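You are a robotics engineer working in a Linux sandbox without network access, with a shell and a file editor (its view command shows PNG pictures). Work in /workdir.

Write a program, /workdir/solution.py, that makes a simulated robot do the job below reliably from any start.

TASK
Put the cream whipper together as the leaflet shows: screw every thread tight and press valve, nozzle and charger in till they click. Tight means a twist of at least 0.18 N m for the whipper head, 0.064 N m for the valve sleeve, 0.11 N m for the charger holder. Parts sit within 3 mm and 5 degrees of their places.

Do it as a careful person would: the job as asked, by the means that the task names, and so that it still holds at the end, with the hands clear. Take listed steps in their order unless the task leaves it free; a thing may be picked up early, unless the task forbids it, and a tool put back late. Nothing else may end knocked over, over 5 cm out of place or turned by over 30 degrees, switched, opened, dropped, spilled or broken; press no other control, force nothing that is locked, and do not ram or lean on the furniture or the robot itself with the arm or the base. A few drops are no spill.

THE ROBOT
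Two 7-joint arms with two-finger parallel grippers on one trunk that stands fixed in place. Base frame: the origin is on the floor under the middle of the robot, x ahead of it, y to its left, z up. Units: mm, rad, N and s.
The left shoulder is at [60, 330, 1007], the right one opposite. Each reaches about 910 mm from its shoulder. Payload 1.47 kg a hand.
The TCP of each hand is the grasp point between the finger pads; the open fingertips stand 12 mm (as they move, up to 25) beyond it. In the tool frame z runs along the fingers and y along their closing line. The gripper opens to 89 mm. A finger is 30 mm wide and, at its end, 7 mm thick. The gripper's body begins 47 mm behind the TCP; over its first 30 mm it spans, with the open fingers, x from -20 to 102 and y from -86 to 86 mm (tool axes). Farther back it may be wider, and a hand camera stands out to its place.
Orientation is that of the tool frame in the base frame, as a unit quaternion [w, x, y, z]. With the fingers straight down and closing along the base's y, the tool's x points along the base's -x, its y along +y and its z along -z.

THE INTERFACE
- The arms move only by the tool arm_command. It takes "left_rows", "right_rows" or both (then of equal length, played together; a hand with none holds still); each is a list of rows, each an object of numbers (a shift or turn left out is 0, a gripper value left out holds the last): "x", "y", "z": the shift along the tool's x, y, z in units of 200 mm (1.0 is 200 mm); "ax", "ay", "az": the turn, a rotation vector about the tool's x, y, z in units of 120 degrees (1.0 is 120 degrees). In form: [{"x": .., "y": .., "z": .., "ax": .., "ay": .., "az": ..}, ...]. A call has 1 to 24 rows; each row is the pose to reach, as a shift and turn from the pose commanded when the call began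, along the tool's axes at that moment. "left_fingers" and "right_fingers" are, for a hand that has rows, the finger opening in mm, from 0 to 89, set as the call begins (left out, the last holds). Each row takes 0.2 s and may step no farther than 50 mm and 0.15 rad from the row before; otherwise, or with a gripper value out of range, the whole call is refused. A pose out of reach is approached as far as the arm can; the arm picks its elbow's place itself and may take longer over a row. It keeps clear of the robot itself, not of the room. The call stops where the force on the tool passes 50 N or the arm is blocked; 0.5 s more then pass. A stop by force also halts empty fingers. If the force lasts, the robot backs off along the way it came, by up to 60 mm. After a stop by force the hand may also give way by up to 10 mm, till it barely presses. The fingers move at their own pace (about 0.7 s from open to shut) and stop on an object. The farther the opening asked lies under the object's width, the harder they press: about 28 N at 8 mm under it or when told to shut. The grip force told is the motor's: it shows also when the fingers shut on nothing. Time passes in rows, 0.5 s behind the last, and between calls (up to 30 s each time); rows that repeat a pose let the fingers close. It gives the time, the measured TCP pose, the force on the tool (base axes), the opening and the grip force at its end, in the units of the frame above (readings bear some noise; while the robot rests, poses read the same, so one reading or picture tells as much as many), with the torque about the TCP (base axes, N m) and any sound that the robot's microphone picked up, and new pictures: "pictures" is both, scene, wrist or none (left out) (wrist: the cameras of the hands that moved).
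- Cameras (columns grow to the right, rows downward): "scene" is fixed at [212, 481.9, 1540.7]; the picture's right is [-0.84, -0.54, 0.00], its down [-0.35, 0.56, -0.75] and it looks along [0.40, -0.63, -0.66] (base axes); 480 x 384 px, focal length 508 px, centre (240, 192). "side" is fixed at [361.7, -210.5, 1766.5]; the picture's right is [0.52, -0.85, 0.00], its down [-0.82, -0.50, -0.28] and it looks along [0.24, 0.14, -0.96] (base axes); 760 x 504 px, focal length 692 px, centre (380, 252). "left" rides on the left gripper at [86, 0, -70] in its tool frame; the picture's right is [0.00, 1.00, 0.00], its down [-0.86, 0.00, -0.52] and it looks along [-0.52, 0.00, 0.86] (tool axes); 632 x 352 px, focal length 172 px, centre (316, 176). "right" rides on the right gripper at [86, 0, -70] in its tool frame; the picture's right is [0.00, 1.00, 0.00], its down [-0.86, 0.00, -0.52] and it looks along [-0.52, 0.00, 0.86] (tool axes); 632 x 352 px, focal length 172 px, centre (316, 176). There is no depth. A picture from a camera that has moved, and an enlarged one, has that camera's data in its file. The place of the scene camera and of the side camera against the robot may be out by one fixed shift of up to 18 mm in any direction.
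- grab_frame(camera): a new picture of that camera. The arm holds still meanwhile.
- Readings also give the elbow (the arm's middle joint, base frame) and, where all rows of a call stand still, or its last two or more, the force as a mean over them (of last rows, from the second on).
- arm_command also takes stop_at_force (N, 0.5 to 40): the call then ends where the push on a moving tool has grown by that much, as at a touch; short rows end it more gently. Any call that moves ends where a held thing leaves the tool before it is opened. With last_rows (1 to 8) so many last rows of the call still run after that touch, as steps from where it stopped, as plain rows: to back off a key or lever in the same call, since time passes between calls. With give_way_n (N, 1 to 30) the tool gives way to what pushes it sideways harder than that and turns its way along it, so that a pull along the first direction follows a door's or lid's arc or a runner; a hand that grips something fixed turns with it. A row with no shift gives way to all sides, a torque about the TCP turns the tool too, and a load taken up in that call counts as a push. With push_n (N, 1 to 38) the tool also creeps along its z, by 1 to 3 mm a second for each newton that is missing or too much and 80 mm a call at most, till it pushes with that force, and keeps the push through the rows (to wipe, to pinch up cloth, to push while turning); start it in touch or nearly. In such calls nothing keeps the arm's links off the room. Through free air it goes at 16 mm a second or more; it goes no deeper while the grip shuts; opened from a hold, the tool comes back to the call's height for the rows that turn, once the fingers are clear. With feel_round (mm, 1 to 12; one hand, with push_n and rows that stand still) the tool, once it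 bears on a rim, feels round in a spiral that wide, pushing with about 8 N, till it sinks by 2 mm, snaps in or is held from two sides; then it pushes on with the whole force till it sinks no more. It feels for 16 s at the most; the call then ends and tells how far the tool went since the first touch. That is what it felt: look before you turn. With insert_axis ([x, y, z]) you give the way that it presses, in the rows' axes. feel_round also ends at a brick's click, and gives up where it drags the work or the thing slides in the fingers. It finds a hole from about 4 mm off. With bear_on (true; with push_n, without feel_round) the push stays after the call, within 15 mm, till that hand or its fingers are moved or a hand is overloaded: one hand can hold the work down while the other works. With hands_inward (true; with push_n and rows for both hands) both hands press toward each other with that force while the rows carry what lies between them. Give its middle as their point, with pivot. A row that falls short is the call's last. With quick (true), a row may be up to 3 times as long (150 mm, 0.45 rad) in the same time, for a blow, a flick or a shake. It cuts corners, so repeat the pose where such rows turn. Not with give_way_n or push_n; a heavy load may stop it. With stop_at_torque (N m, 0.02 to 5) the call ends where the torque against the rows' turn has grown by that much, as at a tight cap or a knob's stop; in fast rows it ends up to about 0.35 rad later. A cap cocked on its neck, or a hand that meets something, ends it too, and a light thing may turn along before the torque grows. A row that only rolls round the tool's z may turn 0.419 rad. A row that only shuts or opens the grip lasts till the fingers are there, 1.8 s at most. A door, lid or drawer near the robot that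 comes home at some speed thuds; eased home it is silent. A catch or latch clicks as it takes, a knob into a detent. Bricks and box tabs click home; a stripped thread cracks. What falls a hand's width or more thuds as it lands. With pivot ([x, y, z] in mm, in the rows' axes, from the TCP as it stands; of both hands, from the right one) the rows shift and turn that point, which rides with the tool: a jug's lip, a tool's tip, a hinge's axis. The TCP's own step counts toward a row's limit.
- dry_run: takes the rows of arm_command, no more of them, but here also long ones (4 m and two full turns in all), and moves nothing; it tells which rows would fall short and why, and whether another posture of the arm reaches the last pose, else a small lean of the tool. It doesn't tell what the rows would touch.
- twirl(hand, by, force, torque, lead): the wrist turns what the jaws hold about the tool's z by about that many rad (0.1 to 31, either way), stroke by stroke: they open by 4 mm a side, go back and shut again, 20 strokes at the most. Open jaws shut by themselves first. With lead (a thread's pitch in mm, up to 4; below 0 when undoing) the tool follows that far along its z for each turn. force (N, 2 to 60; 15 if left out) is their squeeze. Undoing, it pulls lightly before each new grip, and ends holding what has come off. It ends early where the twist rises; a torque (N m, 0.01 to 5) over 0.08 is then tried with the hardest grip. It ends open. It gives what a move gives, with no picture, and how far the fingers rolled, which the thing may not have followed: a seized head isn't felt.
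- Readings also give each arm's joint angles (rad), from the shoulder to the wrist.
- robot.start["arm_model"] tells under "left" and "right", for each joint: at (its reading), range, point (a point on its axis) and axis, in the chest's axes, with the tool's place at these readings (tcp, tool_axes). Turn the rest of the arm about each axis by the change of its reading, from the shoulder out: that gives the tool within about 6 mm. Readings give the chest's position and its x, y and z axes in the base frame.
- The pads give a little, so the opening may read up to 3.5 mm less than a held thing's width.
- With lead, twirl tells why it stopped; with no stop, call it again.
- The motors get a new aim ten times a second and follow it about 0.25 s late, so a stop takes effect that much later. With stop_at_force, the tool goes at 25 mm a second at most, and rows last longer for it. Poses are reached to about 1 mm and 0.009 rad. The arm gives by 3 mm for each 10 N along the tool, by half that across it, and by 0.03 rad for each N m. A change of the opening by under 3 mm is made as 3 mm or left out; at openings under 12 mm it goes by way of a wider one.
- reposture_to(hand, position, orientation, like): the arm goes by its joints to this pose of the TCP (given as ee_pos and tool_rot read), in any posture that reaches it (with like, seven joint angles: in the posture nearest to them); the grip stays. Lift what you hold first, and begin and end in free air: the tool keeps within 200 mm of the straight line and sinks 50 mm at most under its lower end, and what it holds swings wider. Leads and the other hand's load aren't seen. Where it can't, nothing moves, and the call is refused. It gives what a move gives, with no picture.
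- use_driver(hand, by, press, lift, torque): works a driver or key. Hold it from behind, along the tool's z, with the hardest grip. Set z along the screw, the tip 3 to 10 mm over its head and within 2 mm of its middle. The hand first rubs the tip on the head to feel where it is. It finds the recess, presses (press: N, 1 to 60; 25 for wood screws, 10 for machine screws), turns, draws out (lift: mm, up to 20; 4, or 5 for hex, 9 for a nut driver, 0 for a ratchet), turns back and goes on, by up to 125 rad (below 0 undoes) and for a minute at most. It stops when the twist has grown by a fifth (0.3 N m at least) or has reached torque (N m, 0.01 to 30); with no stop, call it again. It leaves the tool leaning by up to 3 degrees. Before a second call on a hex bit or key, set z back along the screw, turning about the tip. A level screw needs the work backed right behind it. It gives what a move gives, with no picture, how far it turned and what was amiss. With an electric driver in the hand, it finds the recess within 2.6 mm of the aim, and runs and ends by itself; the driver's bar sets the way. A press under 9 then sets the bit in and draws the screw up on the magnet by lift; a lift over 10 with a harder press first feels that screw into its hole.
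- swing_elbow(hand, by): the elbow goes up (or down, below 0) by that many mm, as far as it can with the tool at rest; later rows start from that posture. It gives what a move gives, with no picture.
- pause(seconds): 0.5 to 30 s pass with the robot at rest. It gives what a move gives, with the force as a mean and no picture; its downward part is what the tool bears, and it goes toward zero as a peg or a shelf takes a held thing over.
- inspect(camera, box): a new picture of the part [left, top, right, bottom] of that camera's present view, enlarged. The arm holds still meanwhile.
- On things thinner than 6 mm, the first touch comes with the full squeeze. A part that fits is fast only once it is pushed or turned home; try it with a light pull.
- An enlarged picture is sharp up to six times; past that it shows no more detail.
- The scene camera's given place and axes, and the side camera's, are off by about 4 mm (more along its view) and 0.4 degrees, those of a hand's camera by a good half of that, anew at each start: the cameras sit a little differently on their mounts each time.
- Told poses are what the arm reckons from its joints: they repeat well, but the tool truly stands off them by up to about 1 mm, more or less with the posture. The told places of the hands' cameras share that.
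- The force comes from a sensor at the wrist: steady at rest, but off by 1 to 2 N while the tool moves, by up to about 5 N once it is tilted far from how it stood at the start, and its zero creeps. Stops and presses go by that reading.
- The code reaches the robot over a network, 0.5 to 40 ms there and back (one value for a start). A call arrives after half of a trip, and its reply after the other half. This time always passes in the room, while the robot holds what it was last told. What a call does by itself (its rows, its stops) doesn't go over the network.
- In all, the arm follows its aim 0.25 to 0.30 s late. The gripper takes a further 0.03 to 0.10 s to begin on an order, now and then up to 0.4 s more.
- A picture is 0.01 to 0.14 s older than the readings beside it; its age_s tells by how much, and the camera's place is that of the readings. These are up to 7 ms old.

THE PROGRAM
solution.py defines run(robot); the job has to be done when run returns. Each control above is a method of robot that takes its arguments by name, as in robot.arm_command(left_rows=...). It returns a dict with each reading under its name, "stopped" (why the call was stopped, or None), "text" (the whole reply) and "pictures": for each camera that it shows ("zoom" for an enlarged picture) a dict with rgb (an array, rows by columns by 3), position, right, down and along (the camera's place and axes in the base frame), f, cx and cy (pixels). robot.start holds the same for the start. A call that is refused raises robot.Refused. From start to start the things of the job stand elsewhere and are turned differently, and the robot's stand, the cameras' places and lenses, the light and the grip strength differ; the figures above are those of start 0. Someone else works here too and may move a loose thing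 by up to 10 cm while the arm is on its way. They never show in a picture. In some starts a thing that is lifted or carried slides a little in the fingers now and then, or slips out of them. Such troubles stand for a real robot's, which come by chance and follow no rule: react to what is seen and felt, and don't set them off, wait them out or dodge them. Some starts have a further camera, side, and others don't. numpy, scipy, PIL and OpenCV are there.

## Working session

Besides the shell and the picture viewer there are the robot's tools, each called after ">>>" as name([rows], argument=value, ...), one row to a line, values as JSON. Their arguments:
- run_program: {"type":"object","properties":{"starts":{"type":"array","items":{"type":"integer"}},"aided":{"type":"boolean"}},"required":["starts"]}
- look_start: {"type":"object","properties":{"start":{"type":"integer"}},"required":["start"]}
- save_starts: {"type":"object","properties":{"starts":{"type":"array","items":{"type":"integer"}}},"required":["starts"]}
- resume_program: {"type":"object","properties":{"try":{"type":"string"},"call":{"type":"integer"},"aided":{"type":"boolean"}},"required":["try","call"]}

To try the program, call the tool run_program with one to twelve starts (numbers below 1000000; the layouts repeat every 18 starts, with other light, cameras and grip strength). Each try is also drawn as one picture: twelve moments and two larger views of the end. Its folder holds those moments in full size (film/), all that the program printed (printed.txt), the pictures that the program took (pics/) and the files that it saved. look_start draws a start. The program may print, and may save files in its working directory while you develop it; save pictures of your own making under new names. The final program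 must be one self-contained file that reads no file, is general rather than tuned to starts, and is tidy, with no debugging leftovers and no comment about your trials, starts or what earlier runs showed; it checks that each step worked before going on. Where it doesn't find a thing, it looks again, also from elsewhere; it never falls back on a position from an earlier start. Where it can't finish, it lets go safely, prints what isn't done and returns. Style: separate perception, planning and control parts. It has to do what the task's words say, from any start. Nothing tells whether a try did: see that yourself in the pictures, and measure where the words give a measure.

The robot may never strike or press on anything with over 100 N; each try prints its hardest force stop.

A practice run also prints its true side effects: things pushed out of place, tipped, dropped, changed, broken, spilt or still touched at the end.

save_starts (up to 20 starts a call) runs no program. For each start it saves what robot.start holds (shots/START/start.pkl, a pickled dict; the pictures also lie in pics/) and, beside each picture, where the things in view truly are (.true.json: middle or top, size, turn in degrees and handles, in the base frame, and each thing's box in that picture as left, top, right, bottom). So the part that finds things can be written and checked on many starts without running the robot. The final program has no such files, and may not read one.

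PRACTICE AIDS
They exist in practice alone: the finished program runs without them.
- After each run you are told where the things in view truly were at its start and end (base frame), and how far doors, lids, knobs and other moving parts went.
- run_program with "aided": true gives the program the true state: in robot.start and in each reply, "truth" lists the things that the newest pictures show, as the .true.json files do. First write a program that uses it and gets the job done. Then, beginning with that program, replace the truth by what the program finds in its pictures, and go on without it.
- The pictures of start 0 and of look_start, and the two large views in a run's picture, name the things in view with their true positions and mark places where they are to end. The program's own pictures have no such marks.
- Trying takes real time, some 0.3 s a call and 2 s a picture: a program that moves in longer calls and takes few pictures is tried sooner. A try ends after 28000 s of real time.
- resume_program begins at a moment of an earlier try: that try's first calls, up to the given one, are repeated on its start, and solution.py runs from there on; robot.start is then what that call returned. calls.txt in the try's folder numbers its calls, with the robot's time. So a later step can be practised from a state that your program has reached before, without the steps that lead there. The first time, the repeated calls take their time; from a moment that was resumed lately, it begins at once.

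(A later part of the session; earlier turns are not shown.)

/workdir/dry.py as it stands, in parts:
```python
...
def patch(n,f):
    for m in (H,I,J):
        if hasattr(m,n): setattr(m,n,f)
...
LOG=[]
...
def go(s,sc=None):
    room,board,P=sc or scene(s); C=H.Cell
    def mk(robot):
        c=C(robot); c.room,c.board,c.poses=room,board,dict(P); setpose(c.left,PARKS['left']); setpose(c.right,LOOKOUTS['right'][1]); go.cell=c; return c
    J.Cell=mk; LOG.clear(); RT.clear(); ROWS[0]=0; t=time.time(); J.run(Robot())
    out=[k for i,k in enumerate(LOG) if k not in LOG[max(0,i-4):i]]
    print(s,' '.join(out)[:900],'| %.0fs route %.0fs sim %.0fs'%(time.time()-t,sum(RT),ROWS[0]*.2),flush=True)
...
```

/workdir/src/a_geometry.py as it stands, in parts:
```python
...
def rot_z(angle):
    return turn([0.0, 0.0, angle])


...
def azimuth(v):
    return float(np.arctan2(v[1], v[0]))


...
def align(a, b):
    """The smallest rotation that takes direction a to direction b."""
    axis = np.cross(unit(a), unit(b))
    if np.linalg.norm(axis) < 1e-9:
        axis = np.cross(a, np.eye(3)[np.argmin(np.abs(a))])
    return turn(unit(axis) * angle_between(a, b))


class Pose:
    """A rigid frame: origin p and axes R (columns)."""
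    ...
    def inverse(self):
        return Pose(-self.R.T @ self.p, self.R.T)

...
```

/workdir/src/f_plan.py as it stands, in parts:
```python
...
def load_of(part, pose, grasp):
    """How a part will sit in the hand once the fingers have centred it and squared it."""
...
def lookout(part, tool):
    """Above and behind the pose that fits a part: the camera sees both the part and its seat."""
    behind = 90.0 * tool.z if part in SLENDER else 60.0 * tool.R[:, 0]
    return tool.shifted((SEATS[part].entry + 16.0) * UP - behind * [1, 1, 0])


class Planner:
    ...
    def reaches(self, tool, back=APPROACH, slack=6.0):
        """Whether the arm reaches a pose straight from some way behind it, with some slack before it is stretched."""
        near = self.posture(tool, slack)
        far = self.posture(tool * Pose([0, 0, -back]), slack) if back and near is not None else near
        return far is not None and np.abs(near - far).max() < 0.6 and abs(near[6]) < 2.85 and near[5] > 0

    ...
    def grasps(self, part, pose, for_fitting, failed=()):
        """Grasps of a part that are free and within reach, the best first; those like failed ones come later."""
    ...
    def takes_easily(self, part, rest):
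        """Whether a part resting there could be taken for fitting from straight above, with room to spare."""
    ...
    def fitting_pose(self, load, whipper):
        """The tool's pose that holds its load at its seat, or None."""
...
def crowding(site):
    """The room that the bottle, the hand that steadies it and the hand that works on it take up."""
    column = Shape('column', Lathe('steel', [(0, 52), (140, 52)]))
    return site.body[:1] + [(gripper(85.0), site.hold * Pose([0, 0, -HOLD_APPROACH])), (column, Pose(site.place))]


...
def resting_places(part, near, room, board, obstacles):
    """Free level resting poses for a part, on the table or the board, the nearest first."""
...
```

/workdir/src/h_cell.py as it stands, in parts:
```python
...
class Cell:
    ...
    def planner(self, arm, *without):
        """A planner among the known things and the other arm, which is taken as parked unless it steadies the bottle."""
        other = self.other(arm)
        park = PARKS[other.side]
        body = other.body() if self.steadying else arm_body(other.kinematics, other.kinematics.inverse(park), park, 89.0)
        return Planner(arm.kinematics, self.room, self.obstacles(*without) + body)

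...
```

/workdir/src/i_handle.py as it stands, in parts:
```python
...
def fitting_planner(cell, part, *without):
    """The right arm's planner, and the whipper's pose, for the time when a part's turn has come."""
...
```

```bash
cd /workdir; cat src/i_handle.py src/j_job.py
```

```text
from h_cell import *
# ---8<---
# ============================================================================ planning: laying the parts out

Relay = namedtuple('Relay', 'part arm grasp rest')
FAIR_COST = 1.8


def is_on_whipper(cell, part):
    """Whether a part stands on its seat, fast or not."""
    held = cell.seat(part).inverse() * cell.poses[part]
    ready = PARTS.index(part) == len(cell.fitted)
    return ready and np.hypot(*held.p[:2]) < 4.5 and -4.0 < held.p[2] < SEATS[part].entry - 2.0 and held.z[2] > 0.94


def crowds_site(cell, part):
    return clearance(cell.poses[part](part.skin), 0.0, crowding(cell.site)) < 8.0


def fitting_planner(cell, part, *without):
    """The right arm's planner, and the whipper's pose, for the time when a part's turn has come."""
    whipper = cell.poses[BOTTLE] if cell.steadying or HEAD in cell.fitted else Pose(cell.site.place, rot_z(WHIPPER_YAW))
    if HEAD not in cell.fitted:
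        whipper = Pose(whipper.p, rot_z(WHIPPER_YAW))
    built = [(earlier, whipper * SEATS[earlier].place) for earlier in PARTS[:PARTS.index(part)]]
    left = cell.left.body() if cell.steadying else cell.site.body
    obstacles = cell.obstacles(part, *cell.fitted, *without) + built + left
    return Planner(cell.right.kinematics, cell.room, obstacles), whipper


def fitting_grasp(cell, part):
    """The best grasp by which the right hand can take a part and fit it when its turn has come, or None."""
    planner, whipper = fitting_planner(cell, part, *PARTS[:PARTS.index(part)])
    pose = cell.poses[part]
    grasps = itertools.islice(planner.grasps(part, pose, True, cell.failed_grasps[part]), 8)
    return next((grasp for grasp in grasps if planner.fitting_pose(load_of(part, pose, grasp), whipper)), None)


def staging_place(cell, arm, load, near):
    """Where an arm can lay its load for the right hand to take; failing that, where the right hand can fetch it."""
    part, planner = load.part, cell.planner(arm, load.part)
    obstacles = cell.obstacles(part) + crowding(cell.site)
    for taker in (fitting_planner(cell, part)[0], cell.planner(cell.right, part)):
        for rest in resting_places(part, near, cell.room, cell.board, obstacles):
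            if planner.release(load, rest) and taker.takes_easily(part, rest):
                return rest
    return None


def plan_relay(cell, part, arms):
    """The best way to lay a part somewhere handier, or None."""
    pose, plans = cell.poses[part], []
    for arm in arms:
        grasps = cell.planner(arm, part).grasps(part, pose, False, cell.failed_grasps[part])
        for grasp in itertools.islice(grasps, 3):
            rest = staging_place(cell, arm, load_of(part, pose, grasp), pose(part.middle))
            if rest:
                plans.append(Relay(part, arm, grasp, rest))
                break
        if plans and plans[0].grasp.cost < 1.0:
            break
    return min(plans, key=lambda plan: plan.grasp.cost, default=None)


def hindering(cell, part, arms):
    """The few neighbours without which a part could be got at."""
    pose = cell.poses[part]
    gaps = {other: clearance(pose(part.skin), 0.0, [(other, cell.poses[other])])
            for other in cell.loose() if other is not part and not is_on_whipper(cell, other)}
    near = sorted((other for other in gaps if gaps[other] < 24.0), key=gaps.get)
    for count, arm in itertools.product(range(1, len(near) + 1), arms):
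        if next(cell.planner(arm, part, *near[:count]).grasps(part, pose, False), None):
            return near[:count][::-1]
    return []


def next_relay(cell, parts, arms):
    """The relay that is due so that the parts can be fitted, if any, and the parts that can't be got at."""
    stuck = []
    for part in parts:
        grasp = None if crowds_site(cell, part) and not cell.steadying else fitting_grasp(cell, part)
        if grasp is None or grasp.cost > FAIR_COST:
            plan = plan_relay(cell, part, arms)
            if plan and (grasp is None or plan.grasp.cost + 1.0 < grasp.cost):
                return plan, []
            stuck += [part] if grasp is None else []
    plans = (plan_relay(cell, other, arms) for part in stuck for other in hindering(cell, part, arms))
    return next(filter(None, plans), None), stuck


# ============================================================================ control: picking and placing

def squeeze(part, width):
    """The opening to ask for to hold a part: the soft seal has to be squashed."""
    return 26.0 if part is SEAL else max(width - 10.0, 0.0)


def pick(cell, arm, part, grasp, views):
    """Take a part, after a last look from just before it, and lift it a little."""
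    arm.spread(grasp.opening)
    cell.travel(arm, grasp.tool * Pose([0, 0, -APPROACH]))
    before = cell.poses[part]
    confirm(cell, arm, part, views)
    pose, anchor = cell.poses[part], GRIP_ZONES[part].height * UP
    swing = rot_z(turn_vector(pose.R @ before.R.T)[2])
    tool = grasp.tool.turned(swing, before(anchor)).shifted((pose(anchor) - before(anchor)) * [1, 1, 0])
    cell.failed_grasps[part].append(tool)
    arm.go(tool * Pose([0, 0, 8.0 - APPROACH]))
    if arm.touch(tool, 5.0, 3.0) > 2.0:
        raise Setback(f'the fingers met something on their way to the {part.name}')
    arm.grip(squeeze(part, grasp.width))
    if not arm.has_hold() or arm.opening > grasp.width + 3.5:
        arm.grip(grasp.opening)
        raise Setback(f'the fingers did not close on the {part.name}')
    cell.failed_grasps[part].pop()
    arm.load = load_of(part, cell.poses.pop(part), grasp._replace(tool=arm.pose))
    arm.go(arm.aim.shifted(lift_of(part) * UP), 8.0)


def let_go(cell, arm, opening):
    """Open the fingers and draw the hand back."""
    part, pose = arm.load.part, arm.pose * arm.load.held
    arm.load = None
    cell.note(part, pose)
    arm.grip(opening)
    arm.go(arm.aim * Pose([0, 0, -APPROACH]), 12.0)


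def put_down(cell, arm, rest):
    part = arm.load.part
    release = cell.planner(arm).release(arm.load, rest)
    if release is None:
        raise Setback(f'the {part.name} cannot be laid down there')
    cell.travel(arm, release.tool.shifted(lift_of(part) * UP))
    arm.touch(release.tool, 3.0, 2.0)
    let_go(cell, arm, release.opening)
    cell.note(part, rest)


def relay(cell, plan):
    part, arm = plan.part, plan.arm
    views = examine(cell, part, arm)
    plan = plan_relay(cell, part, [arm])
    if plan:
        pick(cell, arm, part, plan.grasp, views)
        put_down(cell, arm, plan.rest)
        cell.examined.discard(part)


def move_bottle(cell):
    arm, views = cell.right, examine(cell, BOTTLE, cell.right)
    grasp = next(cell.planner(arm, BOTTLE).grasps(BOTTLE, cell.poses[BOTTLE], False, cell.failed_grasps[BOTTLE]), None)
    if grasp is None:
        raise Setback('the bottle cannot be grasped')
    pick(cell, arm, BOTTLE, grasp, views)
    put_down(cell, arm, Pose(cell.site.place, (arm.pose * arm.load.held).R))


def steady_bottle(cell):
    """Close the left hand round the bottle, while the right hand's camera watches that it stays where it is."""
    left, right = cell.left, cell.right
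    sight_whipper(cell, examine(cell, BOTTLE, right))
    place = cell.poses[BOTTLE].p
    site = site_at(place, Planner(left.kinematics, cell.room, cell.obstacles(*cell.fitted)))
    watch = site and Planner(right.kinematics, cell.room, cell.obstacles() + site.body).viewpoint(
        place + 90.0 * UP, 70.0, -1.0, (260.0, 320.0, 400.0))
    if not watch:
        cell.site = None
        raise Setback('the left hand cannot get at the bottle')
    cell.travel(right, watch)
    left.spread(85.0)
    path = hold_path(site.hold)
    left.reposture(path[0])
    cell.site, cell.steadying = site, True
    try:
        left.go(path[1])
        left.go(path[2])
        view = right.look(place + 70.0 * UP, 400.0)
        if sight_whipper(cell, [view]) < 0.2 or np.linalg.norm(cell.poses[BOTTLE].p - place) > 3.0:
            raise Setback('the bottle has moved')
        if left.touch(site.hold, 3.0, 4.0) > 4.0:
            raise Setback('the left hand met something on its way to the bottle')
        left.grip(45.0)
        if abs(left.opening - 2 * BOTTLE.radius) > 4.0:
            raise Setback('the left hand did not close on the bottle')
    except Setback:
        cell.unsteady()
        raise


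def lay_out(cell):
    """One step toward having the bottle at its site in the left hand, and every part where the right hand gets it."""
    unseen = [part for part in cell.loose() if part not in cell.examined]
    if unseen:
        examine(cell, min(unseen, key=lambda part: cell.poses[part].p[1]))
        return
    lying = [part for part in cell.loose() if not is_on_whipper(cell, part)]
    if cell.site is None:
        left = Planner(cell.left.kinematics, cell.room, [(BOARD, cell.board)])
        cell.site = choose_site(left, [(part, cell.poses[part]) for part in lying])
    placed = len(cell.fitted) > 1 or np.linalg.norm(cell.poses[BOTTLE].p - cell.site.place) < 12.0
    plan, stuck = next_relay(cell, [part for part in lying if placed or crowds_site(cell, part)], [cell.right, cell.left])
    if plan:
        relay(cell, plan)
    elif not placed:
        move_bottle(cell)
    elif lying and lying[0] in stuck:
        cell.examined.discard(lying[0])
        raise Setback(f'the {lying[0].name} cannot be grasped')
    else:
        steady_bottle(cell)
from i_handle import *
# ---8<---
# ============================================================================ control: fitting

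# tight is the twist asked for; tips is the fingertips' height on the part; opening and lift free them between strokes.
Thread = namedtuple('Thread', 'pitch tight tips opening lift')
THREADS = {HEAD: Thread(3.0, 0.18, 8.0, 89.0, 12.0), SLEEVE: Thread(1.5, 0.064, 16.0, 34.0, 0.0),
           HOLDER: Thread(2.0, 0.11, 66.5, 38.0, 0.0)}
THREAD_TURNS = 3.0


def put_on(cell):
    """Set the right hand's load on its seat, and press it in if it is one that clicks."""
    arm, part = cell.right, cell.right.load.part
    for _ in range(3):
        cell.travel(arm, lookout(part, plan_fitting(cell)))
        view = arm.look(cell.seat(part).p, 200.0)
        sight_whipper(cell, [view], [(part, arm.pose * arm.load.held)])
        sight_load(arm)
        tool = plan_fitting(cell)
        above = tool.shifted((SEATS[part].entry + 7.0) * UP)
        arm.go(above, 12.0)
        if lower(cell, tool):
            let_go(cell, arm, arm.load.width + 12.0)
            cell.note(part, Pose(cell.seat(part).p + slack_of(part) * UP, cell.poses[part].R))
            return
        arm.go(Pose(np.r_[arm.aim.p[:2], above.p[2] + 9.0], arm.aim.R), 5.0)
    raise Setback(f'the {part.name} did not go onto its seat')


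def plan_fitting(cell):
    tool = cell.planner(cell.right).fitting_pose(cell.right.load, cell.poses[BOTTLE])
    if tool is None:
        raise Setback(f'the {cell.right.load.part.name} cannot be fitted as it is held')
    return tool


def slack_of(part):
    """How far above its seat a part rests before it is screwed down."""
    return THREAD_TURNS * THREADS[part].pitch if part in THREADS else 0.0


def lower(cell, tool):
    """Bring the load down by feel, toward the tool's pose for its seat; tells whether it went in."""
    arm, part = cell.right, cell.right.load.part
    entry, heard = SEATS[part].entry, len(arm.sounds)

    def height():
        return arm.pose.p[2] - tool.p[2]

    def push(force, **options):
        arm.follow([arm.aim], push_n=force, insert_axis=(-UP @ arm.aim.R).tolist(), **options)

    arm.touch(tool.shifted((slack_of(part) - 2.0) * UP), 3.0, 1.5)
    if part is SEAL:
        return height() < entry - 1.0
    if part in THREADS:
        if height() > slack_of(part) + 2.5:
            push(6.0, feel_round=3.0)
            arm.touch(Pose(np.r_[arm.aim.p[:2], tool.p[2] + slack_of(part) - 2.0], arm.aim.R), 3.0, 1.5)
        return height() < slack_of(part) + 3.0
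    if 'snap' not in arm.sounds[heard:]:
        push(13.0, feel_round=3.0)
    if 'snap' in arm.sounds[heard:]:
        cell.fast.add(part)
    return part in cell.fast or height() < entry - 4.0


def press(cell, part):
    """Push a part that stands on its seat home from above, with the fingertips."""
    arm, opening = cell.right, 30.0 if part is SEAL else 0.0
    top = Pose(cell.seat(part).p + (part.length + finger_tip(opening)) * UP, tool_axes(0.0))
    arm.spread(opening)
    cell.travel(arm, top.shifted(30.0 * UP))
    arm.go(top.shifted(15.0 * UP))
    arm.touch(top.shifted(-2.0 * UP), 3.0, 1.5)
    arm.follow([arm.aim] * 8, push_n=6.0 if part is SEAL else 25.0)
    arm.go(top.shifted(30.0 * UP), 10.0)
    cell.fast.add(part)


def rolled(tool, angle, pitch=0.0):
    return tool * Pose([0, 0, pitch * angle / (2 * np.pi)], rot_z(angle))


def screw(cell, part):
    """Turn a part down its thread from above, stroke by stroke, until it is tight."""
    arm, thread, width = cell.right, THREADS[part], 2 * GRIP_ZONES[part].radius
    seat, pose = cell.seat(part), cell.poses[part]
    radial, lever = azimuth(seat.p - arm.kinematics.shoulder), azimuth(pose.R[:, 1])
    slack, turned = np.clip(pose.p[2] - seat.p[2], 0.0, slack_of(part)), 0.0
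    arm.spread(thread.opening)
    while turned < 2 * np.pi * (THREAD_TURNS + 1.5):
        bearing = next(bearing for bearing in radial + np.arange(2.6, -1.0, -0.05)
                       if part is not HEAD or abs(np.sin(lever - turned - bearing)) < 0.5)
        height = max(slack - thread.pitch * turned / (2 * np.pi), 0.75 * thread.pitch)
        tool = Pose(seat.p + (height + thread.tips + finger_tip(width)) * UP, tool_axes(bearing))
        if turned:
            back = (bearing - azimuth(arm.aim.R[:, 0])) % (2 * np.pi)
            arm.expect_free(arm.play([rolled(arm.aim, -angle) for angle in np.linspace(0, back, int(back / 0.4) + 2)[1:]]))
        else:
            cell.travel(arm, tool.shifted(45.0 * UP))
            zero = arm.twist()
        arm.go(tool.shifted((thread.lift if turned else 30.0) * UP))
        if (thread.lift or not turned) and arm.touch(tool, 5.0, 4.0) > 2.0:
            raise Setback(f'the fingers met something on their way round the {part.name}')
        try:
            angle, tight = stroke(arm, part, zero)
        finally:
            arm.grip(thread.opening)
        turned += max(angle, 0.3)
        arm.go(arm.aim.shifted((45.0 if tight else thread.lift) * UP))
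        cell.note(part, Pose(pose.p - min(slack, thread.pitch * turned / (2 * np.pi)) * UP, rot_z(-turned) @ pose.R))
        if tight:
            cell.fast.add(part)
            return
    raise Setback(f'the {part.name} did not come tight')


def stroke(arm, part, zero):
    """Grip and turn as far as the wrist goes; gives the angle turned and whether the part is tight."""
    thread, width = THREADS[part], 2 * GRIP_ZONES[part].radius
    arm.grip(width - 10.0)
    if abs(arm.opening - width) > 3.5:
        raise Setback(f'the fingers did not close on the {part.name}')
    start, twists = arm.joints[6], []
    angles = np.arange(0.2, min(2.1 - start, 4.85), 0.2)
    reply = arm.follow([rolled(arm.aim, angle, thread.pitch) for angle in angles],
                       stop_at_torque=float(np.clip(0.8 * thread.tight, 0.08, 0.12)))
    if reply['stopped'] and 'torque' not in reply['stopped']:
        arm.expect_free(reply)
    while reply['stopped'] and len(twists) < 11 and max(twists, default=0.0) < 1.4 * thread.tight + 0.04:
        arm.follow([rolled(arm.aim, 0.06)])
        twists.append(arm.twist() - zero)
    return arm.joints[6] - start, max(twists, default=0.0) > 1.15 * thread.tight + 0.02


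# ============================================================================ the job

def is_home(cell, part):
    held = cell.seat(part).inverse() * cell.poses[part]
    return np.hypot(*held.p[:2]) < 2.5 and abs(held.p[2]) < 2.2 and angle_between(held.z, UP) < np.radians(7.0)


def fit_next(cell):
    """One step toward having the leaflet's next part fitted, while the left hand steadies the bottle."""
    part, arm = cell.loose()[0], cell.right
    views = examine(cell, part, arm)
    if np.linalg.norm(cell.poses[part].p - cell.seat(part).p) < 30.0:
        sight_whipper(cell, views, [(part, cell.poses[part])])
    if not is_on_whipper(cell, part):
        cell.fast.discard(part)
        plan, stuck = next_relay(cell, [part], [arm])
        if plan:
            relay(cell, plan)
        elif stuck:
            cell.unsteady()
        else:
            pick(cell, arm, part, fitting_grasp(cell, part), views)
            put_on(cell)
    elif is_home(cell, part) and (part is SEAL or part in cell.fast):
        cell.fitted.append(part)
        yaw = azimuth(cell.poses[part if part is HEAD else BOTTLE].R[:, 0])
        cell.note(BOTTLE, Pose(cell.poses[BOTTLE].p, rot_z(yaw)))
        print(f'The {part.name} is fitted.')
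    elif part in THREADS:
        screw(cell, part)
    else:
        press(cell, part)


def get_clear(cell, arm):
    """Draw a hand away from whatever it is close to."""
    planner = cell.planner(arm)
    if planner.gap([arm.aim], arm.opening, arm.load)[0] < 9.0:
        ways = [[arm.aim.shifted(share * 50.0 * unit(way)) for share in (0.1, 0.3, 0.6, 1.0)]
                for way in (-arm.aim.z, UP, UP - arm.aim.z)]
        arm.go(max(ways, key=lambda way: np.minimum(planner.gap(way, arm.opening, arm.load), 9.0).sum())[-1], 8.0)


def recover(cell):
    """After a setback: end with empty hands in free air, and a guess at where a lost part has gone."""
    for arm in ([cell.right] if cell.steadying else [cell.right, cell.left]) if cell.room else []:
        if arm.load and not arm.has_hold():
            part, pose = arm.load.part, arm.pose * arm.load.held
            arm.load = None
            cell.note(part, pose.shifted((TABLE - pose(part.skin)[:, 2].min()) * UP))
            if part is not BOTTLE and np.linalg.norm((pose.p - cell.seat(part).p)[:2]) < 6.0:
                cell.note(part, Pose(cell.seat(part).p + slack_of(part) * UP, pose.R))
            cell.examined.discard(part)
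        get_clear(cell, arm)
        if not arm.load and abs(arm.joints[2]) > 1.0:
            arm.move(Pose(np.r_[arm.aim.p[:2], 1120.0], arm.aim.R))
            arm.reposture(PARKS[arm.side])
        if arm.load:
            part, pose = arm.load.part, arm.pose * arm.load.held
            rest = Pose(cell.site.place, pose.R) if part is BOTTLE else staging_place(cell, arm, arm.load, pose.p)
            if rest is None:
                raise Setback(f'there is no place to lay the {part.name} down')
            put_down(cell, arm, rest)
            cell.examined.discard(part)


def advance(cell):
    if len(cell.poses) < len(PARTS):
        survey(cell)
    elif cell.steadying:
        fit_next(cell)
    else:
        lay_out(cell)


def finish(cell):
    """Leave the work with the hands empty and clear."""
    for step in (lambda: recover(cell), cell.unsteady, lambda: cell.park(cell.right), lambda: cell.park(cell.left)):
        try:
            step()
        except Setback as reason:
            print(f'While drawing back: {reason}.')


def run(robot):
    cell, setbacks, shaken = Cell(robot), 0, False
    for _ in range(150):
        if not cell.loose() or setbacks > 20:
            break
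        try:
            if shaken:
                recover(cell)
            shaken = False
            advance(cell)
        except Setback as reason:
            print(f'Setback: {reason}.')
            setbacks, shaken = setbacks + 1, True
    finish(cell)
    undone = ', '.join(part.name for part in cell.loose())
    print(f'Not fitted: {undone}.' if undone else 'The whipper is together.')
```

```bash
cd /workdir; cat shim.py dry.py lg.py ed.py tr.sh dev.py
```

```text
"""Dev wrapper: logs, truth comparison, state saving, resume."""
import sys,time,pickle,os,traceback,copy
sys.path[:0]=['/workdir','/workdir/src']
import j_job as J,h_cell as H,i_handle as I,g_arm as G,d_find as D,f_plan as F
from j_job import *
np.set_printoptions(precision=1,suppress=True,linewidth=200)
NAMES={p.name:p for p in PARTS}
class S: k=0; n=0; t=0; T={}; views=[]; cell=None; log=None; trace=None; states={}; fits=[]
def log(*a): print('%5.0f #%d'%(S.t,S.n),*a,file=S.log,flush=True)
def patch(n,f):
    for m in (D,F,G,H,I,J):
        if hasattr(m,n): setattr(m,n,f)
_call=G.Arm.call
def call(a,name,**k):
    who=[]; f=sys._getframe(1)
    while f and len(who)<3:
        if f.f_code.co_name not in('follow','play','move','<listcomp>','call','picture','w','<lambda>'): who.append(f.f_code.co_name)
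        f=f.f_back
    try: r=_call(a,name,**k)
    except Setback as e: print('REFUSED',name,e,file=S.trace,flush=True); raise
    S.k+=name=='inspect'; S.n+=1; S.t=r.get('t',S.t)
    for t in r.get('truth') or []: S.T[t['name'].split()[-1]]=dict(t,n=S.n)
    a.readings.pop('truth',None)
    if name!='inspect':
        q=a.kinematics.inverse(a.pose,0.,0.); dq=np.abs(a.joints-q).max() if q is not None else 9
        print('%d %.1f %s %s %s p%s b%.0f l%.0f dq%.2f F%s Tz%.3f w%.1f/%.1f %s %s %s'%(S.n,S.t,a.side[0],name[:5],'<'.join(who),a.pose.p,np.degrees(azimuth(a.pose.R[:,1]))+90,np.degrees(angle_between(a.pose.z,-UP)),dq,a.reading('force'),a.reading('ft_torque')[2],a.opening,a.reading('grip_force'),(r['stopped'] or '').split('):')[-1].split(';')[0][:60],r.get('heard') or '',[v for k,v in r.items() if 'first touch' in k] or ''),file=S.trace,flush=True)
    if r.get('heard'): log('  heard',r['heard'],'in',who)
    if r.get('stopped') and not any(w in r['stopped'] for w in('as much as was asked','torque grew','it sank')): log('  STOP',r['stopped'].split(';')[0][:110],who)
    return r
G.Arm.call=call
_view=G.Arm.view
def view(a,p):
    v=_view(a,p); v.n=S.n
    S.views.append(dict(n=S.n,k=S.k-1,side=a.side,tcp=a.pose.p,opening=a.opening,mount=(a.mount.p,a.mount.R),wood=a.wood,truth=dict(S.T),
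        meta={k:x for k,x in p.items() if k!='rgb'},rgb=cv2.imencode('.png',p['rgb'])[1] if p['rgb'].shape[1]>700 else None,who=sys._getframe(2).f_code.co_name,
        poses={k.name:(q.p,q.R) for k,q in S.cell.poses.items()},load=a.load and (a.load.part.name,a.load.held.p,a.load.held.R)))
    return v
G.Arm.view=view
def centre(part,pose): return pose(part.middle+([0,9,6] if part is HEAD else 0))
def err(part,pose):
    t=S.T.get(part.name); c=centre(part,pose); tilt=np.degrees(angle_between(pose.z,UP))
    s='%s at %s tilt%.0f az%.0f'%(part.name,c,tilt,np.degrees(azimuth(pose.z if tilt>45 else pose.R[:,0])))
    if t and S.n-t['n']<25:
        s+=' ERR%s t%s'%(c-t['centre'],t['tilt'])
        if part is HEAD: s+=' dyaw%.0f'%np.degrees(wrap(azimuth(pose.R[:,0])-np.radians(t['yaw'])))
    return s
def wrapf(n,after=None,before=None):
    f=getattr(J,n)
    def w(*a,**k):
        if before: before(*a)
        r=f(*a,**k)
        if after: after(r,*a)
        return r
    patch(n,w)
def rec(r,cell,part,views,reach):
    log('  see',*([err(part,r.pose),'s%.2f'%r.support] if r else [part.name,'NONE']),[v.n for v in views])
    S.fits.append(('see',part.name,[v.n for v in views],r and (r.pose.p,r.pose.R)))
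wrapf('recognise',rec)
wrapf('survey',lambda r,c:[log('  survey',err(p,q)) for p,q in c.poses.items()]+[log('  room',c.room.front,c.room.left,c.room.scale.p,c.room.leaflet.p,c.board.p)],lambda c:log('SURVEY'))
wrapf('confirm',lambda r,c,a,p,v:log('  confirm',err(p,c.poses[p])))
def sw(r,c,*a):
    q=c.poses[BOTTLE]; log('  whipper s%.2f'%r,err(HEAD,c.poses[HEAD]) if HEAD in c.fitted else err(BOTTLE,q))
wrapf('sight_whipper',sw)
def fh(r,part,held,view):
    log('  inhand s%.2f'%r.support,err(part,view.tool*r.pose),'moved',r.pose(part.middle)-held(part.middle),'%.1fdeg'%np.degrees(angle_between(r.pose.z,held.z)),view.n)
wrapf('find_in_hand',fh)
wrapf('pick',lambda r,c,a,p,g,v:log('  holds w%.1f f%.1f'%(a.opening,a.reading('grip_force'))),lambda c,a,p,g,v:log('PICK',a.side,p.name,'cost%.1f open%.0f lean%.0f'%(g.cost,g.opening,np.degrees(angle_between(g.tool.z,-UP)))))
wrapf('put_down',None,lambda c,a,rest:log('PUT',rest(a.load.part.middle)))
wrapf('steady_bottle',lambda r,c:log('  steady w%.1f f%.1f'%(c.left.opening,c.left.reading('grip_force')),c.site.place),lambda c:log('STEADY'))
wrapf('lower',lambda r,c,tool:log('  lower',r,'off',c.right.pose.p-tool.p))
wrapf('press',None,lambda c,p:log('PRESS',p.name)); wrapf('screw',None,lambda c,p:log('SCREW',p.name))
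_tw=G.Arm.twist; TW=[]
def tw(a): TW.append(_tw(a)); return TW[-1]
G.Arm.twist=tw
def st(r,a,p,zero):
    if TW[1:] or r[1]: log('  stroke %.2f'%r[0],r[1],' '.join('%.0f'%(1000*(x-zero)) for x in TW[1:]))
    else: S.turn=getattr(S,'turn',0)+r[0]
    if r[1]: log('  turned %.2f'%((getattr(S,'turn',0)+r[0])/2/np.pi)); S.turn=0; TW.clear()
    del TW[1:]
wrapf('stroke',st)
_route=Planner.route
def route(*a):
    t=time.time(); r=_route(*a); t=time.time()-t
    if r is None or t>4: log('  route',r and len(r),'%.0fs'%t,a[1].p,a[3].p)
    return r
Planner.route=route
P=lambda q:q and (q.p,q.R)
def dump(c):
    arm=lambda a:dict(mount=P(a.mount),wood=a.wood,aim=P(a.aim),cal=a in c.calibrated,load=a.load and(a.load.part.name,P(a.load.held),a.load.width))
    N=lambda x:[p.name for p in x]
    return dict(arms=[arm(c.left),arm(c.right)],room=c.room and (c.room.front,c.room.left,P(c.room.scale),P(c.room.leaflet)),board=P(c.board),site=c.site and (c.site.place,P(c.site.hold)),
      poses={p.name:P(q) for p,q in c.poses.items()},fitted=N(c.fitted),steadying=c.steadying,examined=N(c.examined),fast=N(c.fast),readings={k:v for k,v in c.right.readings.items() if k not in('pictures','text')},T=dict(S.T))
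def undump(c,d):
    for a,e in zip((c.left,c.right),d['arms']):
        a.mount,a.wood,a.aim=Pose(*e['mount']),e['wood'],Pose(*e['aim'])
        if e['cal']: c.calibrated.add(a)
        if e['load']: a.load=Load(NAMES[e['load'][0]],Pose(*e['load'][1]),e['load'][2])
    if d['room']: c.room=Room(d['room'][0],d['room'][1],Pose(*d['room'][2]),Pose(*d['room'][3])); c.board=Pose(*d['board'])
    if d['site']: h=Pose(*d['site'][1]); c.site=Site(d['site'][0],h,arm_body(c.left.kinematics,c.left.kinematics.inverse(h),h,62.))
    c.poses={NAMES[k]:Pose(*q) for k,q in d['poses'].items()}; c.fitted=[NAMES[k] for k in d['fitted']]; c.steadying=d['steadying']
    c.examined={NAMES[k] for k in d['examined']}; c.fast={NAMES[k] for k in d['fast']}
def adv(c): S.states[S.n]=dump(c); log('-')
wrapf('advance',None,adv)
SB=[]
def pr(s):
    log('>>',s); SB.append(s)
    if len(SB)>=4 and len(set(SB[-4:]))==1: raise KeyboardInterrupt
J.print=pr
def run(robot,resume=None,steps=None):
    S.log,S.trace=open('log.txt','w'),open('trace.txt','w'); C=H.Cell; t0=time.time()
    def mk(robot):
        if resume:
            d=pickle.load(open(f'/workdir/runs/{resume[0]}/dev.pkl','rb'))['states'][resume[1]]
            class R: start=dict(d['readings'],**{k:v for k,v in robot.start.items() if k!='pictures'}); __getattr__=lambda s,k:getattr(robot,k)
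            c=C(R()); undump(c,d); S.n=resume[1]
        else: c=C(robot)
        S.cell=c; return c
    J.Cell=mk
    if steps:
        f=J.advance; k=[0]
        def w(c):
            k[0]+=1
            if k[0]>steps: S.states[S.n]=dump(c); log('-'); raise KeyboardInterrupt
            f(c)
        J.advance=w
    try: J.run(robot)
    except KeyboardInterrupt: pass
    except Exception: log('CRASH',traceback.format_exc()); print(traceback.format_exc()[-600:])
    log('END real %.0fs cpu %.0fs'%(time.time()-t0,time.process_time()))
    pickle.dump(dict(states=S.states,views=S.views,fits=S.fits),open('dev.pkl','wb'))
"""Kinematic dry run of the job logic with true poses (no physics, no pictures)."""
import sys,time
from dev import *
import j_job as J, h_cell as H, i_handle as I, g_arm as G
from j_job import *
S=load(0)
def scene(s):
    sc=pk(f'view/scene{s}.pkl'); T=data(s)['truth']; P={}
    for p in PARTS:
        q=Pose(*sc['poses'][p.name]); t=T[p.name]; tilt=np.radians(t['tilt'])
        d=heading(azimuth(q.z)); R=align(q.z,UP*np.cos(tilt)+d*np.sin(tilt))@q.R
        if p is HEAD: R=align(UP,R[:,2])@rot_z(np.radians(t['yaw']))
        c=np.array(t['centre'],float); m=p.middle+([0,9,6] if p is HEAD else 0); q=Pose(c-R@m,R)
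        if t['tilt'] in(0,90):
            low=q(p.skin)[:,2].min(); q=q.shifted(UP*((780 if low<785 else 790)-low))
        P[p]=q
    f,l=sc['front'],sc['left']; b=T['board']
    return Room(f,l,*[Pose(*q) for q in pk(f'view/back{s}.pkl')]),Pose(np.r_[b['centre'][:2],780],rot_z(np.radians(b['yaw']+90))),P
class Robot:
    class Refused(Exception): pass
    start=S
def setpose(a,p,q=None):
    a.aim=p; a.readings[a.side+'_ee_pos']=p.p; a.readings[a.side+'_tool_rot']=np.roll(Rotation.from_matrix(p.R).as_quat(),1)
    q=a.kinematics.inverse(p,0.,0.)
    if q is None: print('   NO IK',p.p)
    else: a.readings[a.side+'_joint angles']=q
ROWS=[0]
def follow(a,poses,fingers=None,**o):
    setpose(a,poses[-1]); ROWS[0]+=len(poses)+2.5
    if fingers is not None: a.readings[a.side+'_grip_width']=fingers; a.readings[a.side+'_grip_force']=0
    return dict(stopped=None)
def grip(a,w):
    sq=w<a.opening-9 and sys._getframe(1).f_code.co_name in('pick','steady_bottle')
    a.readings[a.side+'_grip_width']=(w+10 if w!=26 and w!=45 else 27 if w==26 else 62) if sq else w; a.readings[a.side+'_grip_force']=20*sq
G.Arm.follow=follow; G.Arm.reposture=setpose; G.Arm.grip=grip; G.Arm.look=lambda *a:None; G.Arm.calibrate=lambda a:True
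def patch(n,f):
    for m in (H,I,J):
        if hasattr(m,n): setattr(m,n,f)
patch('recognise',lambda cell,part,views,reach:Sighting(cell.poses[part],1.)); patch('refit_surroundings',lambda *a:None); patch('confirm',lambda *a:None)
patch('sight_whipper',lambda *a:1.); patch('sight_load',lambda a:None)
def lower(cell,tool): setpose(cell.right,tool); cell.fast.add(cell.right.load.part); return True
def screw(cell,part): cell.note(part,Pose(cell.seat(part).p,rot_z(-0.15)@cell.poses[part].R)); cell.fast.add(part)
patch('lower',lower); patch('screw',screw)
LOG=[]
_pick=I.pick
def pick(cell,arm,part,g,v): LOG.append('%s%s%s%.1f'%(part.name[:3],'' if sys._getframe(1).f_code.co_name=='fit_next' else '>','L' if arm is cell.left else '',g.cost)); _pick(cell,arm,part,g,v)
pick.__code__=pick.__code__.replace(co_name='pick'); patch('pick',pick)
_route=Planner.route; RT=[]
def route(*a):
    t=time.time(); r=_route(*a); RT.append(time.time()-t)
    if r is None or RT[-1]>12: LOG.append('[route %s %.0fs %s->%s %s]'%(r and len(r),RT[-1],a[1].p.round(),a[3].p.round(),a[5] and a[5].part.name))
    return r
Planner.route=route
J.print=lambda s:None if 'fitted.' in s and 'Not' not in s or 'together' in s else LOG.append('<'+s+'>')
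def go(s,sc=None):
    room,board,P=sc or scene(s); C=H.Cell
    def mk(robot):
        c=C(robot); c.room,c.board,c.poses=room,board,dict(P); setpose(c.left,PARKS['left']); setpose(c.right,LOOKOUTS['right'][1]); go.cell=c; return c
    J.Cell=mk; LOG.clear(); RT.clear(); ROWS[0]=0; t=time.time(); J.run(Robot())
    out=[k for i,k in enumerate(LOG) if k not in LOG[max(0,i-4):i]]
    print(s,' '.join(out)[:900],'| %.0fs route %.0fs sim %.0fs'%(time.time()-t,sum(RT),ROWS[0]*.2),flush=True)
if __name__=='__main__':
    import signal
    def alarm(*a): raise KeyboardInterrupt
    signal.signal(signal.SIGALRM,alarm)
    for s in map(int,sys.argv[1:]):
        signal.alarm(150)
        try: go(s)
        except KeyboardInterrupt: print(s,'TIMEOUT',' '.join(LOG)[:400],flush=True)
"""compact log: python lg.py RUN [start] [all|from n]"""
import sys,glob,re
r=int(sys.argv[1]); s=sys.argv[2] if len(sys.argv)>2 else '*'
for d in sorted(glob.glob(f'/workdir/runs/{r:03d}_start{s}'),key=lambda d:int(d.split('start')[-1])):
    L=open(d+'/log.txt').read().split('\n'); print('==',d.split('/')[-1])
    if len(sys.argv)>3:
        a=int(sys.argv[3]); b=int(sys.argv[4]) if len(sys.argv)>4 else 10**6
        for l in L:
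            m=re.match(r'\s*\d+ #(\d+) (.*)',l)
            if m and a<=int(m[1])<=b and m[2]!='-': print(m[1],re.sub(r'\s+',' ',m[2])[:170])
            elif not m and l: print(l[:170])
        continue
    out=[];seen={}
    for l in L:
        m=re.match(r'\s*\d+ #(\d+) (.*)',l)
        if not m:
            if l: out.append('\n'+l[:150])
            continue
        n,t=m[1],re.sub(r'\s+',' ',m[2]).strip(); w=t.split()
        if w[0]=='PICK': out.append(f'{w[2][:3]}{"L" if w[1]=="left" else ""}{w[3][4:]}')
        elif w[0]=='PUT': out.append('>')
        elif 'is fitted' in t: out.append(f'[{w[2].upper()} #{n}]')
        elif w[0] in('>>','STOP','CRASH','END','PRESS','stroke','SURVEY','STEADY') or (w[0]=='heard' and 'snap' not in t) or t.startswith('lower False') or 'NONE' in t or t.startswith('route None'):
            k=t[:40]; seen[k]=seen.get(k,0)+1
            if seen[k]<3: out.append(f'<#{n} {t.replace(">> Setback: ","!")[:110]}>')
    print(' '.join(out))
def sub(f,a,b,n=1):
    import glob
    f=glob.glob(f'/workdir/src/{f}_*.py')[0] if len(f)==1 else f
    s=open(f).read(); assert s.count(a)>=1,(f,a); assert n==0 or s.count(a)==n,(f,a,s.count(a)); open(f,'w').write(s.replace(a,b))
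def between(f,a,b,new):
    """replace from the start of a up to (not including) b"""
    import glob
    f=glob.glob(f'/workdir/src/{f}_*.py')[0] if len(f)==1 else f
    s=open(f).read(); assert s.count(a)==1,(f,a,s.count(a)); i=s.index(a); j=s.index(b,i+1) if b else len(s); open(f,'w').write(s[:i]+new+s[j:])
awk -v a=$2 -v b=$3 '$1>=a && $1<=b' runs/$(printf %03d ${1%%:*})_start${1##*:}/trace.txt | sed -E 's/ +/ /g; s/\[ /[/g; s/arm_c //' | cut -c1-${4:-170}
import pickle,json,glob,numpy as np,cv2
def load(s): return pickle.load(open(f'/workdir/shots/{s}/start.pkl','rb'))
def truth(s):
    T={}
    for f in glob.glob(f'/workdir/shots/{s}/pics/*.true.json'):
        for t in json.load(open(f))['things']: T[t['name']]=t
    return T
def proj(p,X):
    d=np.asarray(X,float)-np.asarray(p['position'])
    z=d@np.asarray(p['along'])
    return np.stack([p['cx']+p['f']*(d@np.asarray(p['right']))/z,p['cy']+p['f']*(d@np.asarray(p['down']))/z],-1)
def ortho(p,z=780,xr=(350,1000),yr=(-500,600),res=2):
    xs=np.arange(xr[1],xr[0],-res);ys=np.arange(yr[1],yr[0],-res)
    X=np.stack(np.broadcast_arrays(xs[:,None],ys[None],z),-1)
    uv=proj(p,X).astype(np.float32)-0.5
    return cv2.remap(p['rgb'],uv[...,0],uv[...,1],cv2.INTER_LINEAR)
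def grid(ims,n):
    h=max(i.shape[0] for i in ims);w=max(i.shape[1] for i in ims)
    ims=[np.pad(i,((0,h-i.shape[0]),(0,w-i.shape[1]),(0,0))) for i in ims]
    while len(ims)%n: ims.append(np.zeros_like(ims[0]))
    return np.vstack([np.hstack(ims[i:i+n]) for i in range(0,len(ims),n)])
def save(name,rgb): cv2.imwrite(f'/workdir/view/{name}.png',np.ascontiguousarray(rgb[:,:,::-1]))
def pic(path):
    p=json.load(open(path.replace('.png','.json')))
    p={k:(np.array(v) if isinstance(v,list) else v) for k,v in p.items()}
    p['rgb']=cv2.imread(path)[:,:,::-1].copy();return p
def plane(p,o,ex,ey,xr,yr,res,step=10,lab=True):
    xs=np.arange(xr[0],xr[1],res);ys=np.arange(yr[0],yr[1],res)
    X=np.asarray(o,float)+xs[None,:,None]*np.asarray(ex)+ys[:,None,None]*np.asarray(ey)
    uv=proj(p,X).astype(np.float32)-0.5
    im=cv2.remap(p['rgb'],uv[...,0],uv[...,1],cv2.INTER_CUBIC)
    im=(255*(im/255.)**0.6).astype(np.uint8);ov=im.copy()
    for x in np.arange(np.ceil(xr[0]/step)*step,xr[1],step):
        u=int(round((x-xr[0])/res));cv2.line(ov,(u,0),(u,im.shape[0]),(0,255,255),1)
        if lab:cv2.putText(im,'%g'%x,(u+1,10),0,0.33,(255,255,0),1)
    for y in np.arange(np.ceil(yr[0]/step)*step,yr[1],step):
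        v=int(round((y-yr[0])/res));cv2.line(ov,(0,v),(im.shape[1],v),(0,255,255),1)
        if lab:cv2.putText(im,'%g'%y,(0,v-1),0,0.33,(255,255,0),1)
    return cv2.addWeighted(im,0.75,ov,0.25,0)
def pk(f): return pickle.load(open(f,'rb'))
def data(s): return pk(f'/workdir/runs/00{6 if s<9 else 7}_start{s}/data.pkl')
def mk(p,mount=None,wood=None):
    from c_fit import View,CAMERA_MOUNT
    return View(p,p['tcp'][0],p.get('w',88.8),mount or CAMERA_MOUNT,wood)
def mosaic(D,h,mount=None):
    from c_fit import stitch
    return mk(stitch(D[h+'_full'],D[h+'_tiles']),mount)
def top(v,z=790,xr=(380,900),yr=(-450,480),res=1.0):
    xs=np.arange(xr[1],xr[0],-res);ys=np.arange(yr[1],yr[0],-res)
    X=np.stack(np.broadcast_arrays(xs[:,None],ys[None],z),-1)
    return cv2.remap(v.rgb,v.project(X).astype(np.float32),None,cv2.INTER_LINEAR)
import sys; sys.path.insert(0,'/workdir/src'); np.set_printoptions(precision=2,suppress=True)

def draw(v,items,centre=None,size=None,out=None,gamma=0.7):
    """items: (shape,pose[,colour])"""
    from c_fit import visible
    k=1 if size is None else out/size
    im=(255*(v.rgb/255.)**gamma).astype(np.uint8); o=np.zeros(2)
    if centre is not None:
        u=v.project(np.asarray(centre,float)); o=u-size/2
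        im=cv2.warpAffine(im,np.array([[k,0,-o[0]*k],[0,k,-o[1]*k]]),(out,out),flags=cv2.INTER_CUBIC)
    im=np.ascontiguousarray(im)
    for it in items:
        ol=it[0] if len(it)==1 else visible(it[0].outline(it[1],v.camera.p,2.0),v)
        for u in (v.project(ol.points)-o)*k: cv2.circle(im,(int(round(u[0]*4)),int(round(u[1]*4))),3,it[2] if len(it)>2 else (0,255,0),-1,cv2.LINE_AA,2)
    return im
def txt(im,t,y=11): cv2.putText(im,t,(2,y),0,0.4,(255,255,0),1,cv2.LINE_AA); return im
def over(s,D=None):
    from a_geometry import Pose
    D=D or data(s); M=pk('/workdir/mounts.pkl')
    return [mosaic(D,h,Pose(*M[s,h])) for h in('left','right')],D['truth']
def rdir(r): return glob.glob(f'/workdir/runs/{int(r):03d}_start*')[0] if str(r).isdigit() else f'/workdir/runs/{r}'
_R={}
def rec(r):
    if r not in _R: _R[r]=pk(rdir(r)+'/dev.pkl')
    return _R[r]
def rview(r,n):
    from c_fit import View,Pose
    e=[v for v in rec(r)['views'] if v['n']==n][-1]
    rgb=cv2.imdecode(e['rgb'],1) if e['rgb'] is not None else cv2.imread(sorted(glob.glob(rdir(r)+'/pics/*_zoom.png'))[e['k']])[:,:,::-1].copy()
    v=View(dict(e['meta'],rgb=rgb),e['tcp'],e['opening'],Pose(*e['mount']),e['wood']); v.e=e; v.n=n; return v
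def cell_at(r,n):
    """Cell rebuilt from a saved state"""
    import shim,h_cell
    st=rec(r)['states']; n=max(k for k in st if k<=n); d=st[n]
    class R: start=d['readings']
    c=h_cell.Cell(R); shim.undump(c,d); c.T=d['T']; shim.S.log=sys.stdout; return c
def film(r,ks,n=3,f=0.5):
    fs=sorted(glob.glob(rdir(r)+'/film/*.png')); save('a',grid([cv2.resize(cv2.imread(fs[k])[:,:,::-1],None,fx=f,fy=f,interpolation=cv2.INTER_AREA) for k in ks],n))
```

```bash
cd /workdir; cat > build.py <<'E'
"""python build.py [out] : concatenate src into one file"""
import glob,sys
fs=sorted(glob.glob('/workdir/src/[a-z]_*.py'))
out=open(fs[0]).read().rstrip()+'\n'
for f in fs[1:]:
    out+='\n\n'+open(f).read().split('# ---8<---\n')[1].strip('\n')+'\n'
open(sys.argv[1] if len(sys.argv)>1 else '/workdir/final.py','w').write(out)
print(len(out.split('\n')),'lines')
E
python build.py; python -c "import final"; python -m pyflakes final.py 2>&1 | head; 
cat > /tmp/d8.py <<'E'
import sys; sys.path.insert(0,'/workdir')
import dry
from dry import *
_relay=I.relay
def relay(cell,plan):
    print('relay',plan.part.name,plan.arm.side,plan.grasp.cost,plan.rest.p,flush=True); _relay(cell,plan)
patch('relay',relay)
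_ex=H.examine
def ex(cell,part,arm=None):
    print('examine',part.name,arm and arm.side,flush=True); return _ex(cell,part,arm)
patch('examine',ex)
_lo=I.lay_out; k=[0]
def lo(cell):
    k[0]+=1
    if k[0]>22: raise KeyboardInterrupt
    _lo(cell)
patch('lay_out',lo)
try: go(8)
except KeyboardInterrupt: print(LOG)
E
OMP_NUM_THREADS=1 timeout 500 python /tmp/d8.py
```

```text
2067 lines
python3.13: No module named pyflakes
examine sleeve None
examine charger None
examine head None
examine seal None
examine valve None
examine nozzle None
examine holder None
examine bottle right
relay valve left 0.4445628171845019 [611.22  57.78 796.8 ]
examine valve left
examine valve None
relay valve right 0.13751323302763527 [611.22  57.78 796.8 ]
examine valve right
examine valve None
relay valve right 0.13751323302763527 [611.22  57.78 796.8 ]
examine valve right
examine valve None
relay valve right 0.13751323302763527 [611.22  57.78 796.8 ]
examine valve right
examine valve None
relay valve right 0.13751323302763527 [611.22  57.78 796.8 ]
examine valve right
examine valve None
relay valve right 0.13751323302763527 [611.22  57.78 796.8 ]
examine valve right
examine valve None
relay valve right 0.13751323302763527 [611.22  57.78 796.8 ]
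examine valve right
examine valve None
['bot>0.0', 'val>L0.4', 'val>0.1', 'val>0.1', 'val>0.1', 'val>0.1', 'val>0.1', 'val>0.1']
```

```bash
cd /workdir; cat > /tmp/d8.py <<'E'
import sys; sys.path.insert(0,'/workdir')
import dry
from dry import *
_lo=I.lay_out; k=[0]
def lo(cell):
    k[0]+=1
    if k[0]>11: raise KeyboardInterrupt
    _lo(cell)
patch('lay_out',lo)
try: go(8)
except KeyboardInterrupt: print(LOG)
c=go.cell
print('room',c.room.front,c.room.left,c.room.leaflet.p,c.room.scale.p,'board',c.board.p,'site',c.site.place)
for p,q in c.poses.items(): print(p.name,q(p.middle),q.z)
part=VALVE
obstacles = c.obstacles(part) + crowding(c.site)
R=resting_places(part,c.poses[part].p,c.room,c.board,obstacles)
fp=fitting_planner(c,part)[0]; p2=c.planner(c.right,part)
print(len(R))
import collections
g=collections.defaultdict(list)
for r in R: g[tuple(np.round(r(part.middle)[:2]))].append(fp.takes_easily(part,r))
xs=sorted({k[0] for k in g})[::-1]; ys=np.arange(max(k[1] for k in g),min(k[1] for k in g)-1,-20)
print(ys[0],ys[-1])
for x in xs: print(x,''.join(str(sum(g[x,y])) if (x,y) in g else ' ' for y in ys))
E
OMP_NUM_THREADS=1 timeout 500 python /tmp/d8.py
```

```text
['bot>0.0', 'val>L0.4', 'val>0.1']
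room 499.0 230.0 [ 805.44 -219.19  780.  ] [890.97 119.1  780.  ] board [671.  26. 780.] site [ 629. -305.  780.]
seal [575.   6. 791.] [-0.4   0.12  0.91]
head [741.82 -70.84 802.3 ] [ 0.19 -0.24  0.95]
sleeve [ 742.   -169.    790.97] [-0.1 -1.  -0. ]
nozzle [553.   181.   788.96] [-0.97  0.25  0.  ]
charger [ 581. -121.  789.] [ 0.99 -0.15 -0.  ]
holder [677.   172.   793.28] [-0.08 -1.    0.  ]
bottle [ 629.  -305.   847.5] [-0.  0.  1.]
valve [619.   50.  796.8] [ 0.71 -0.71  0.  ]
1463
190.0 -590.0
759.0                      0000010000000000000
739.0 000                  1220001122221110000
719.0       0   0          4310002344455432110
699.0      000 00     11 13310  00244456666422
679.0       0000020  26552200     234446666666
659.0      00002366  1453000       24456666666
639.0       0035666    10000       23455666666
619.0 00    011  56     0000       13455666666
599.0                   0000       12455666666
579.0                   00000     012455666666
559.0    0000           00  00  00024456666666
539.0    00000    01    0     0000023335555555
```

```bash
cd /workdir; cat >> /tmp/d8.py <<'E'
planner, whipper = fitting_planner(c, part, *PARTS[:PARTS.index(part)])
pose=c.poses[part]
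for g in itertools.islice(planner.grasps(part,pose,True),3):
    load=load_of(part,pose,g); print(g.cost,planner.fitting_pose(load,whipper))
held=load.held; upright=align(held.z,UP); bearing=azimuth(-whipper.R[:,0])
for turned in np.radians([0.0, -12.0, 12.0, -25.0, 25.0, -40.0, 40.0]):
    R = rot_z(bearing + turned - np.pi / 2 - azimuth(upright[:, 1])) @ upright
    tool = Pose(whipper(SEATS[part].place.p) - R @ held.p, R); watch=lookout(part,tool)
    print(np.degrees(turned),tool.p,tool.z,planner.reaches(tool,0.),planner.reaches(watch,0.),planner.gap([watch],load.width,load),planner.gap([tool],load.width),planner.kinematics.inverse(watch))
E
OMP_NUM_THREADS=1 timeout 500 python /tmp/d8.py | tail -11
```

```text
539.0    00000    01    0     0000023335555555
2.6229113964250805 <a_geometry.Pose object at 0x7fbccb262ed0>
2.851153488889855 None
2.8729113964250805 <a_geometry.Pose object at 0x7fbccb261a90>
0.0 [ 628.5  -310.68  959.  ] [0.09 1.   0.  ] True True [30.] [4.] [-0.57  0.81 -0.    1.38  1.27  1.96 -2.25]
-12.000000000000002 [ 624.05 -309.81  959.  ] [0.29 0.96 0.  ] True True [30.] [4.] [-0.6   0.58 -0.    1.76  1.35  1.79 -2.37]
12.000000000000002 [ 633.04 -310.6   959.  ] [-0.12  0.99  0.  ] True True [30.] [4.] [-0.53  1.15 -0.    0.81  1.29  2.17 -2.05]
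-25.0 [ 619.54 -307.86  959.  ] [0.5  0.87 0.  ] False True [30.] [4.] [-0.61  0.36 -0.    2.1   1.5   1.63 -2.47]
25.0 [ 637.82 -309.45  959.  ] [-0.34  0.94  0.  ] False False [30.] [4.] None
-40.0 [ 615.05 -304.41  959.  ] [0.71 0.71 0.  ] False False [30.] [4.] [-0.6   0.64 -0.    2.15 -1.4  -1.51  0.34]
40.0 [ 642.84 -306.84  959.  ] [-0.57  0.82  0.  ] False False [8.34] [4.] None
```

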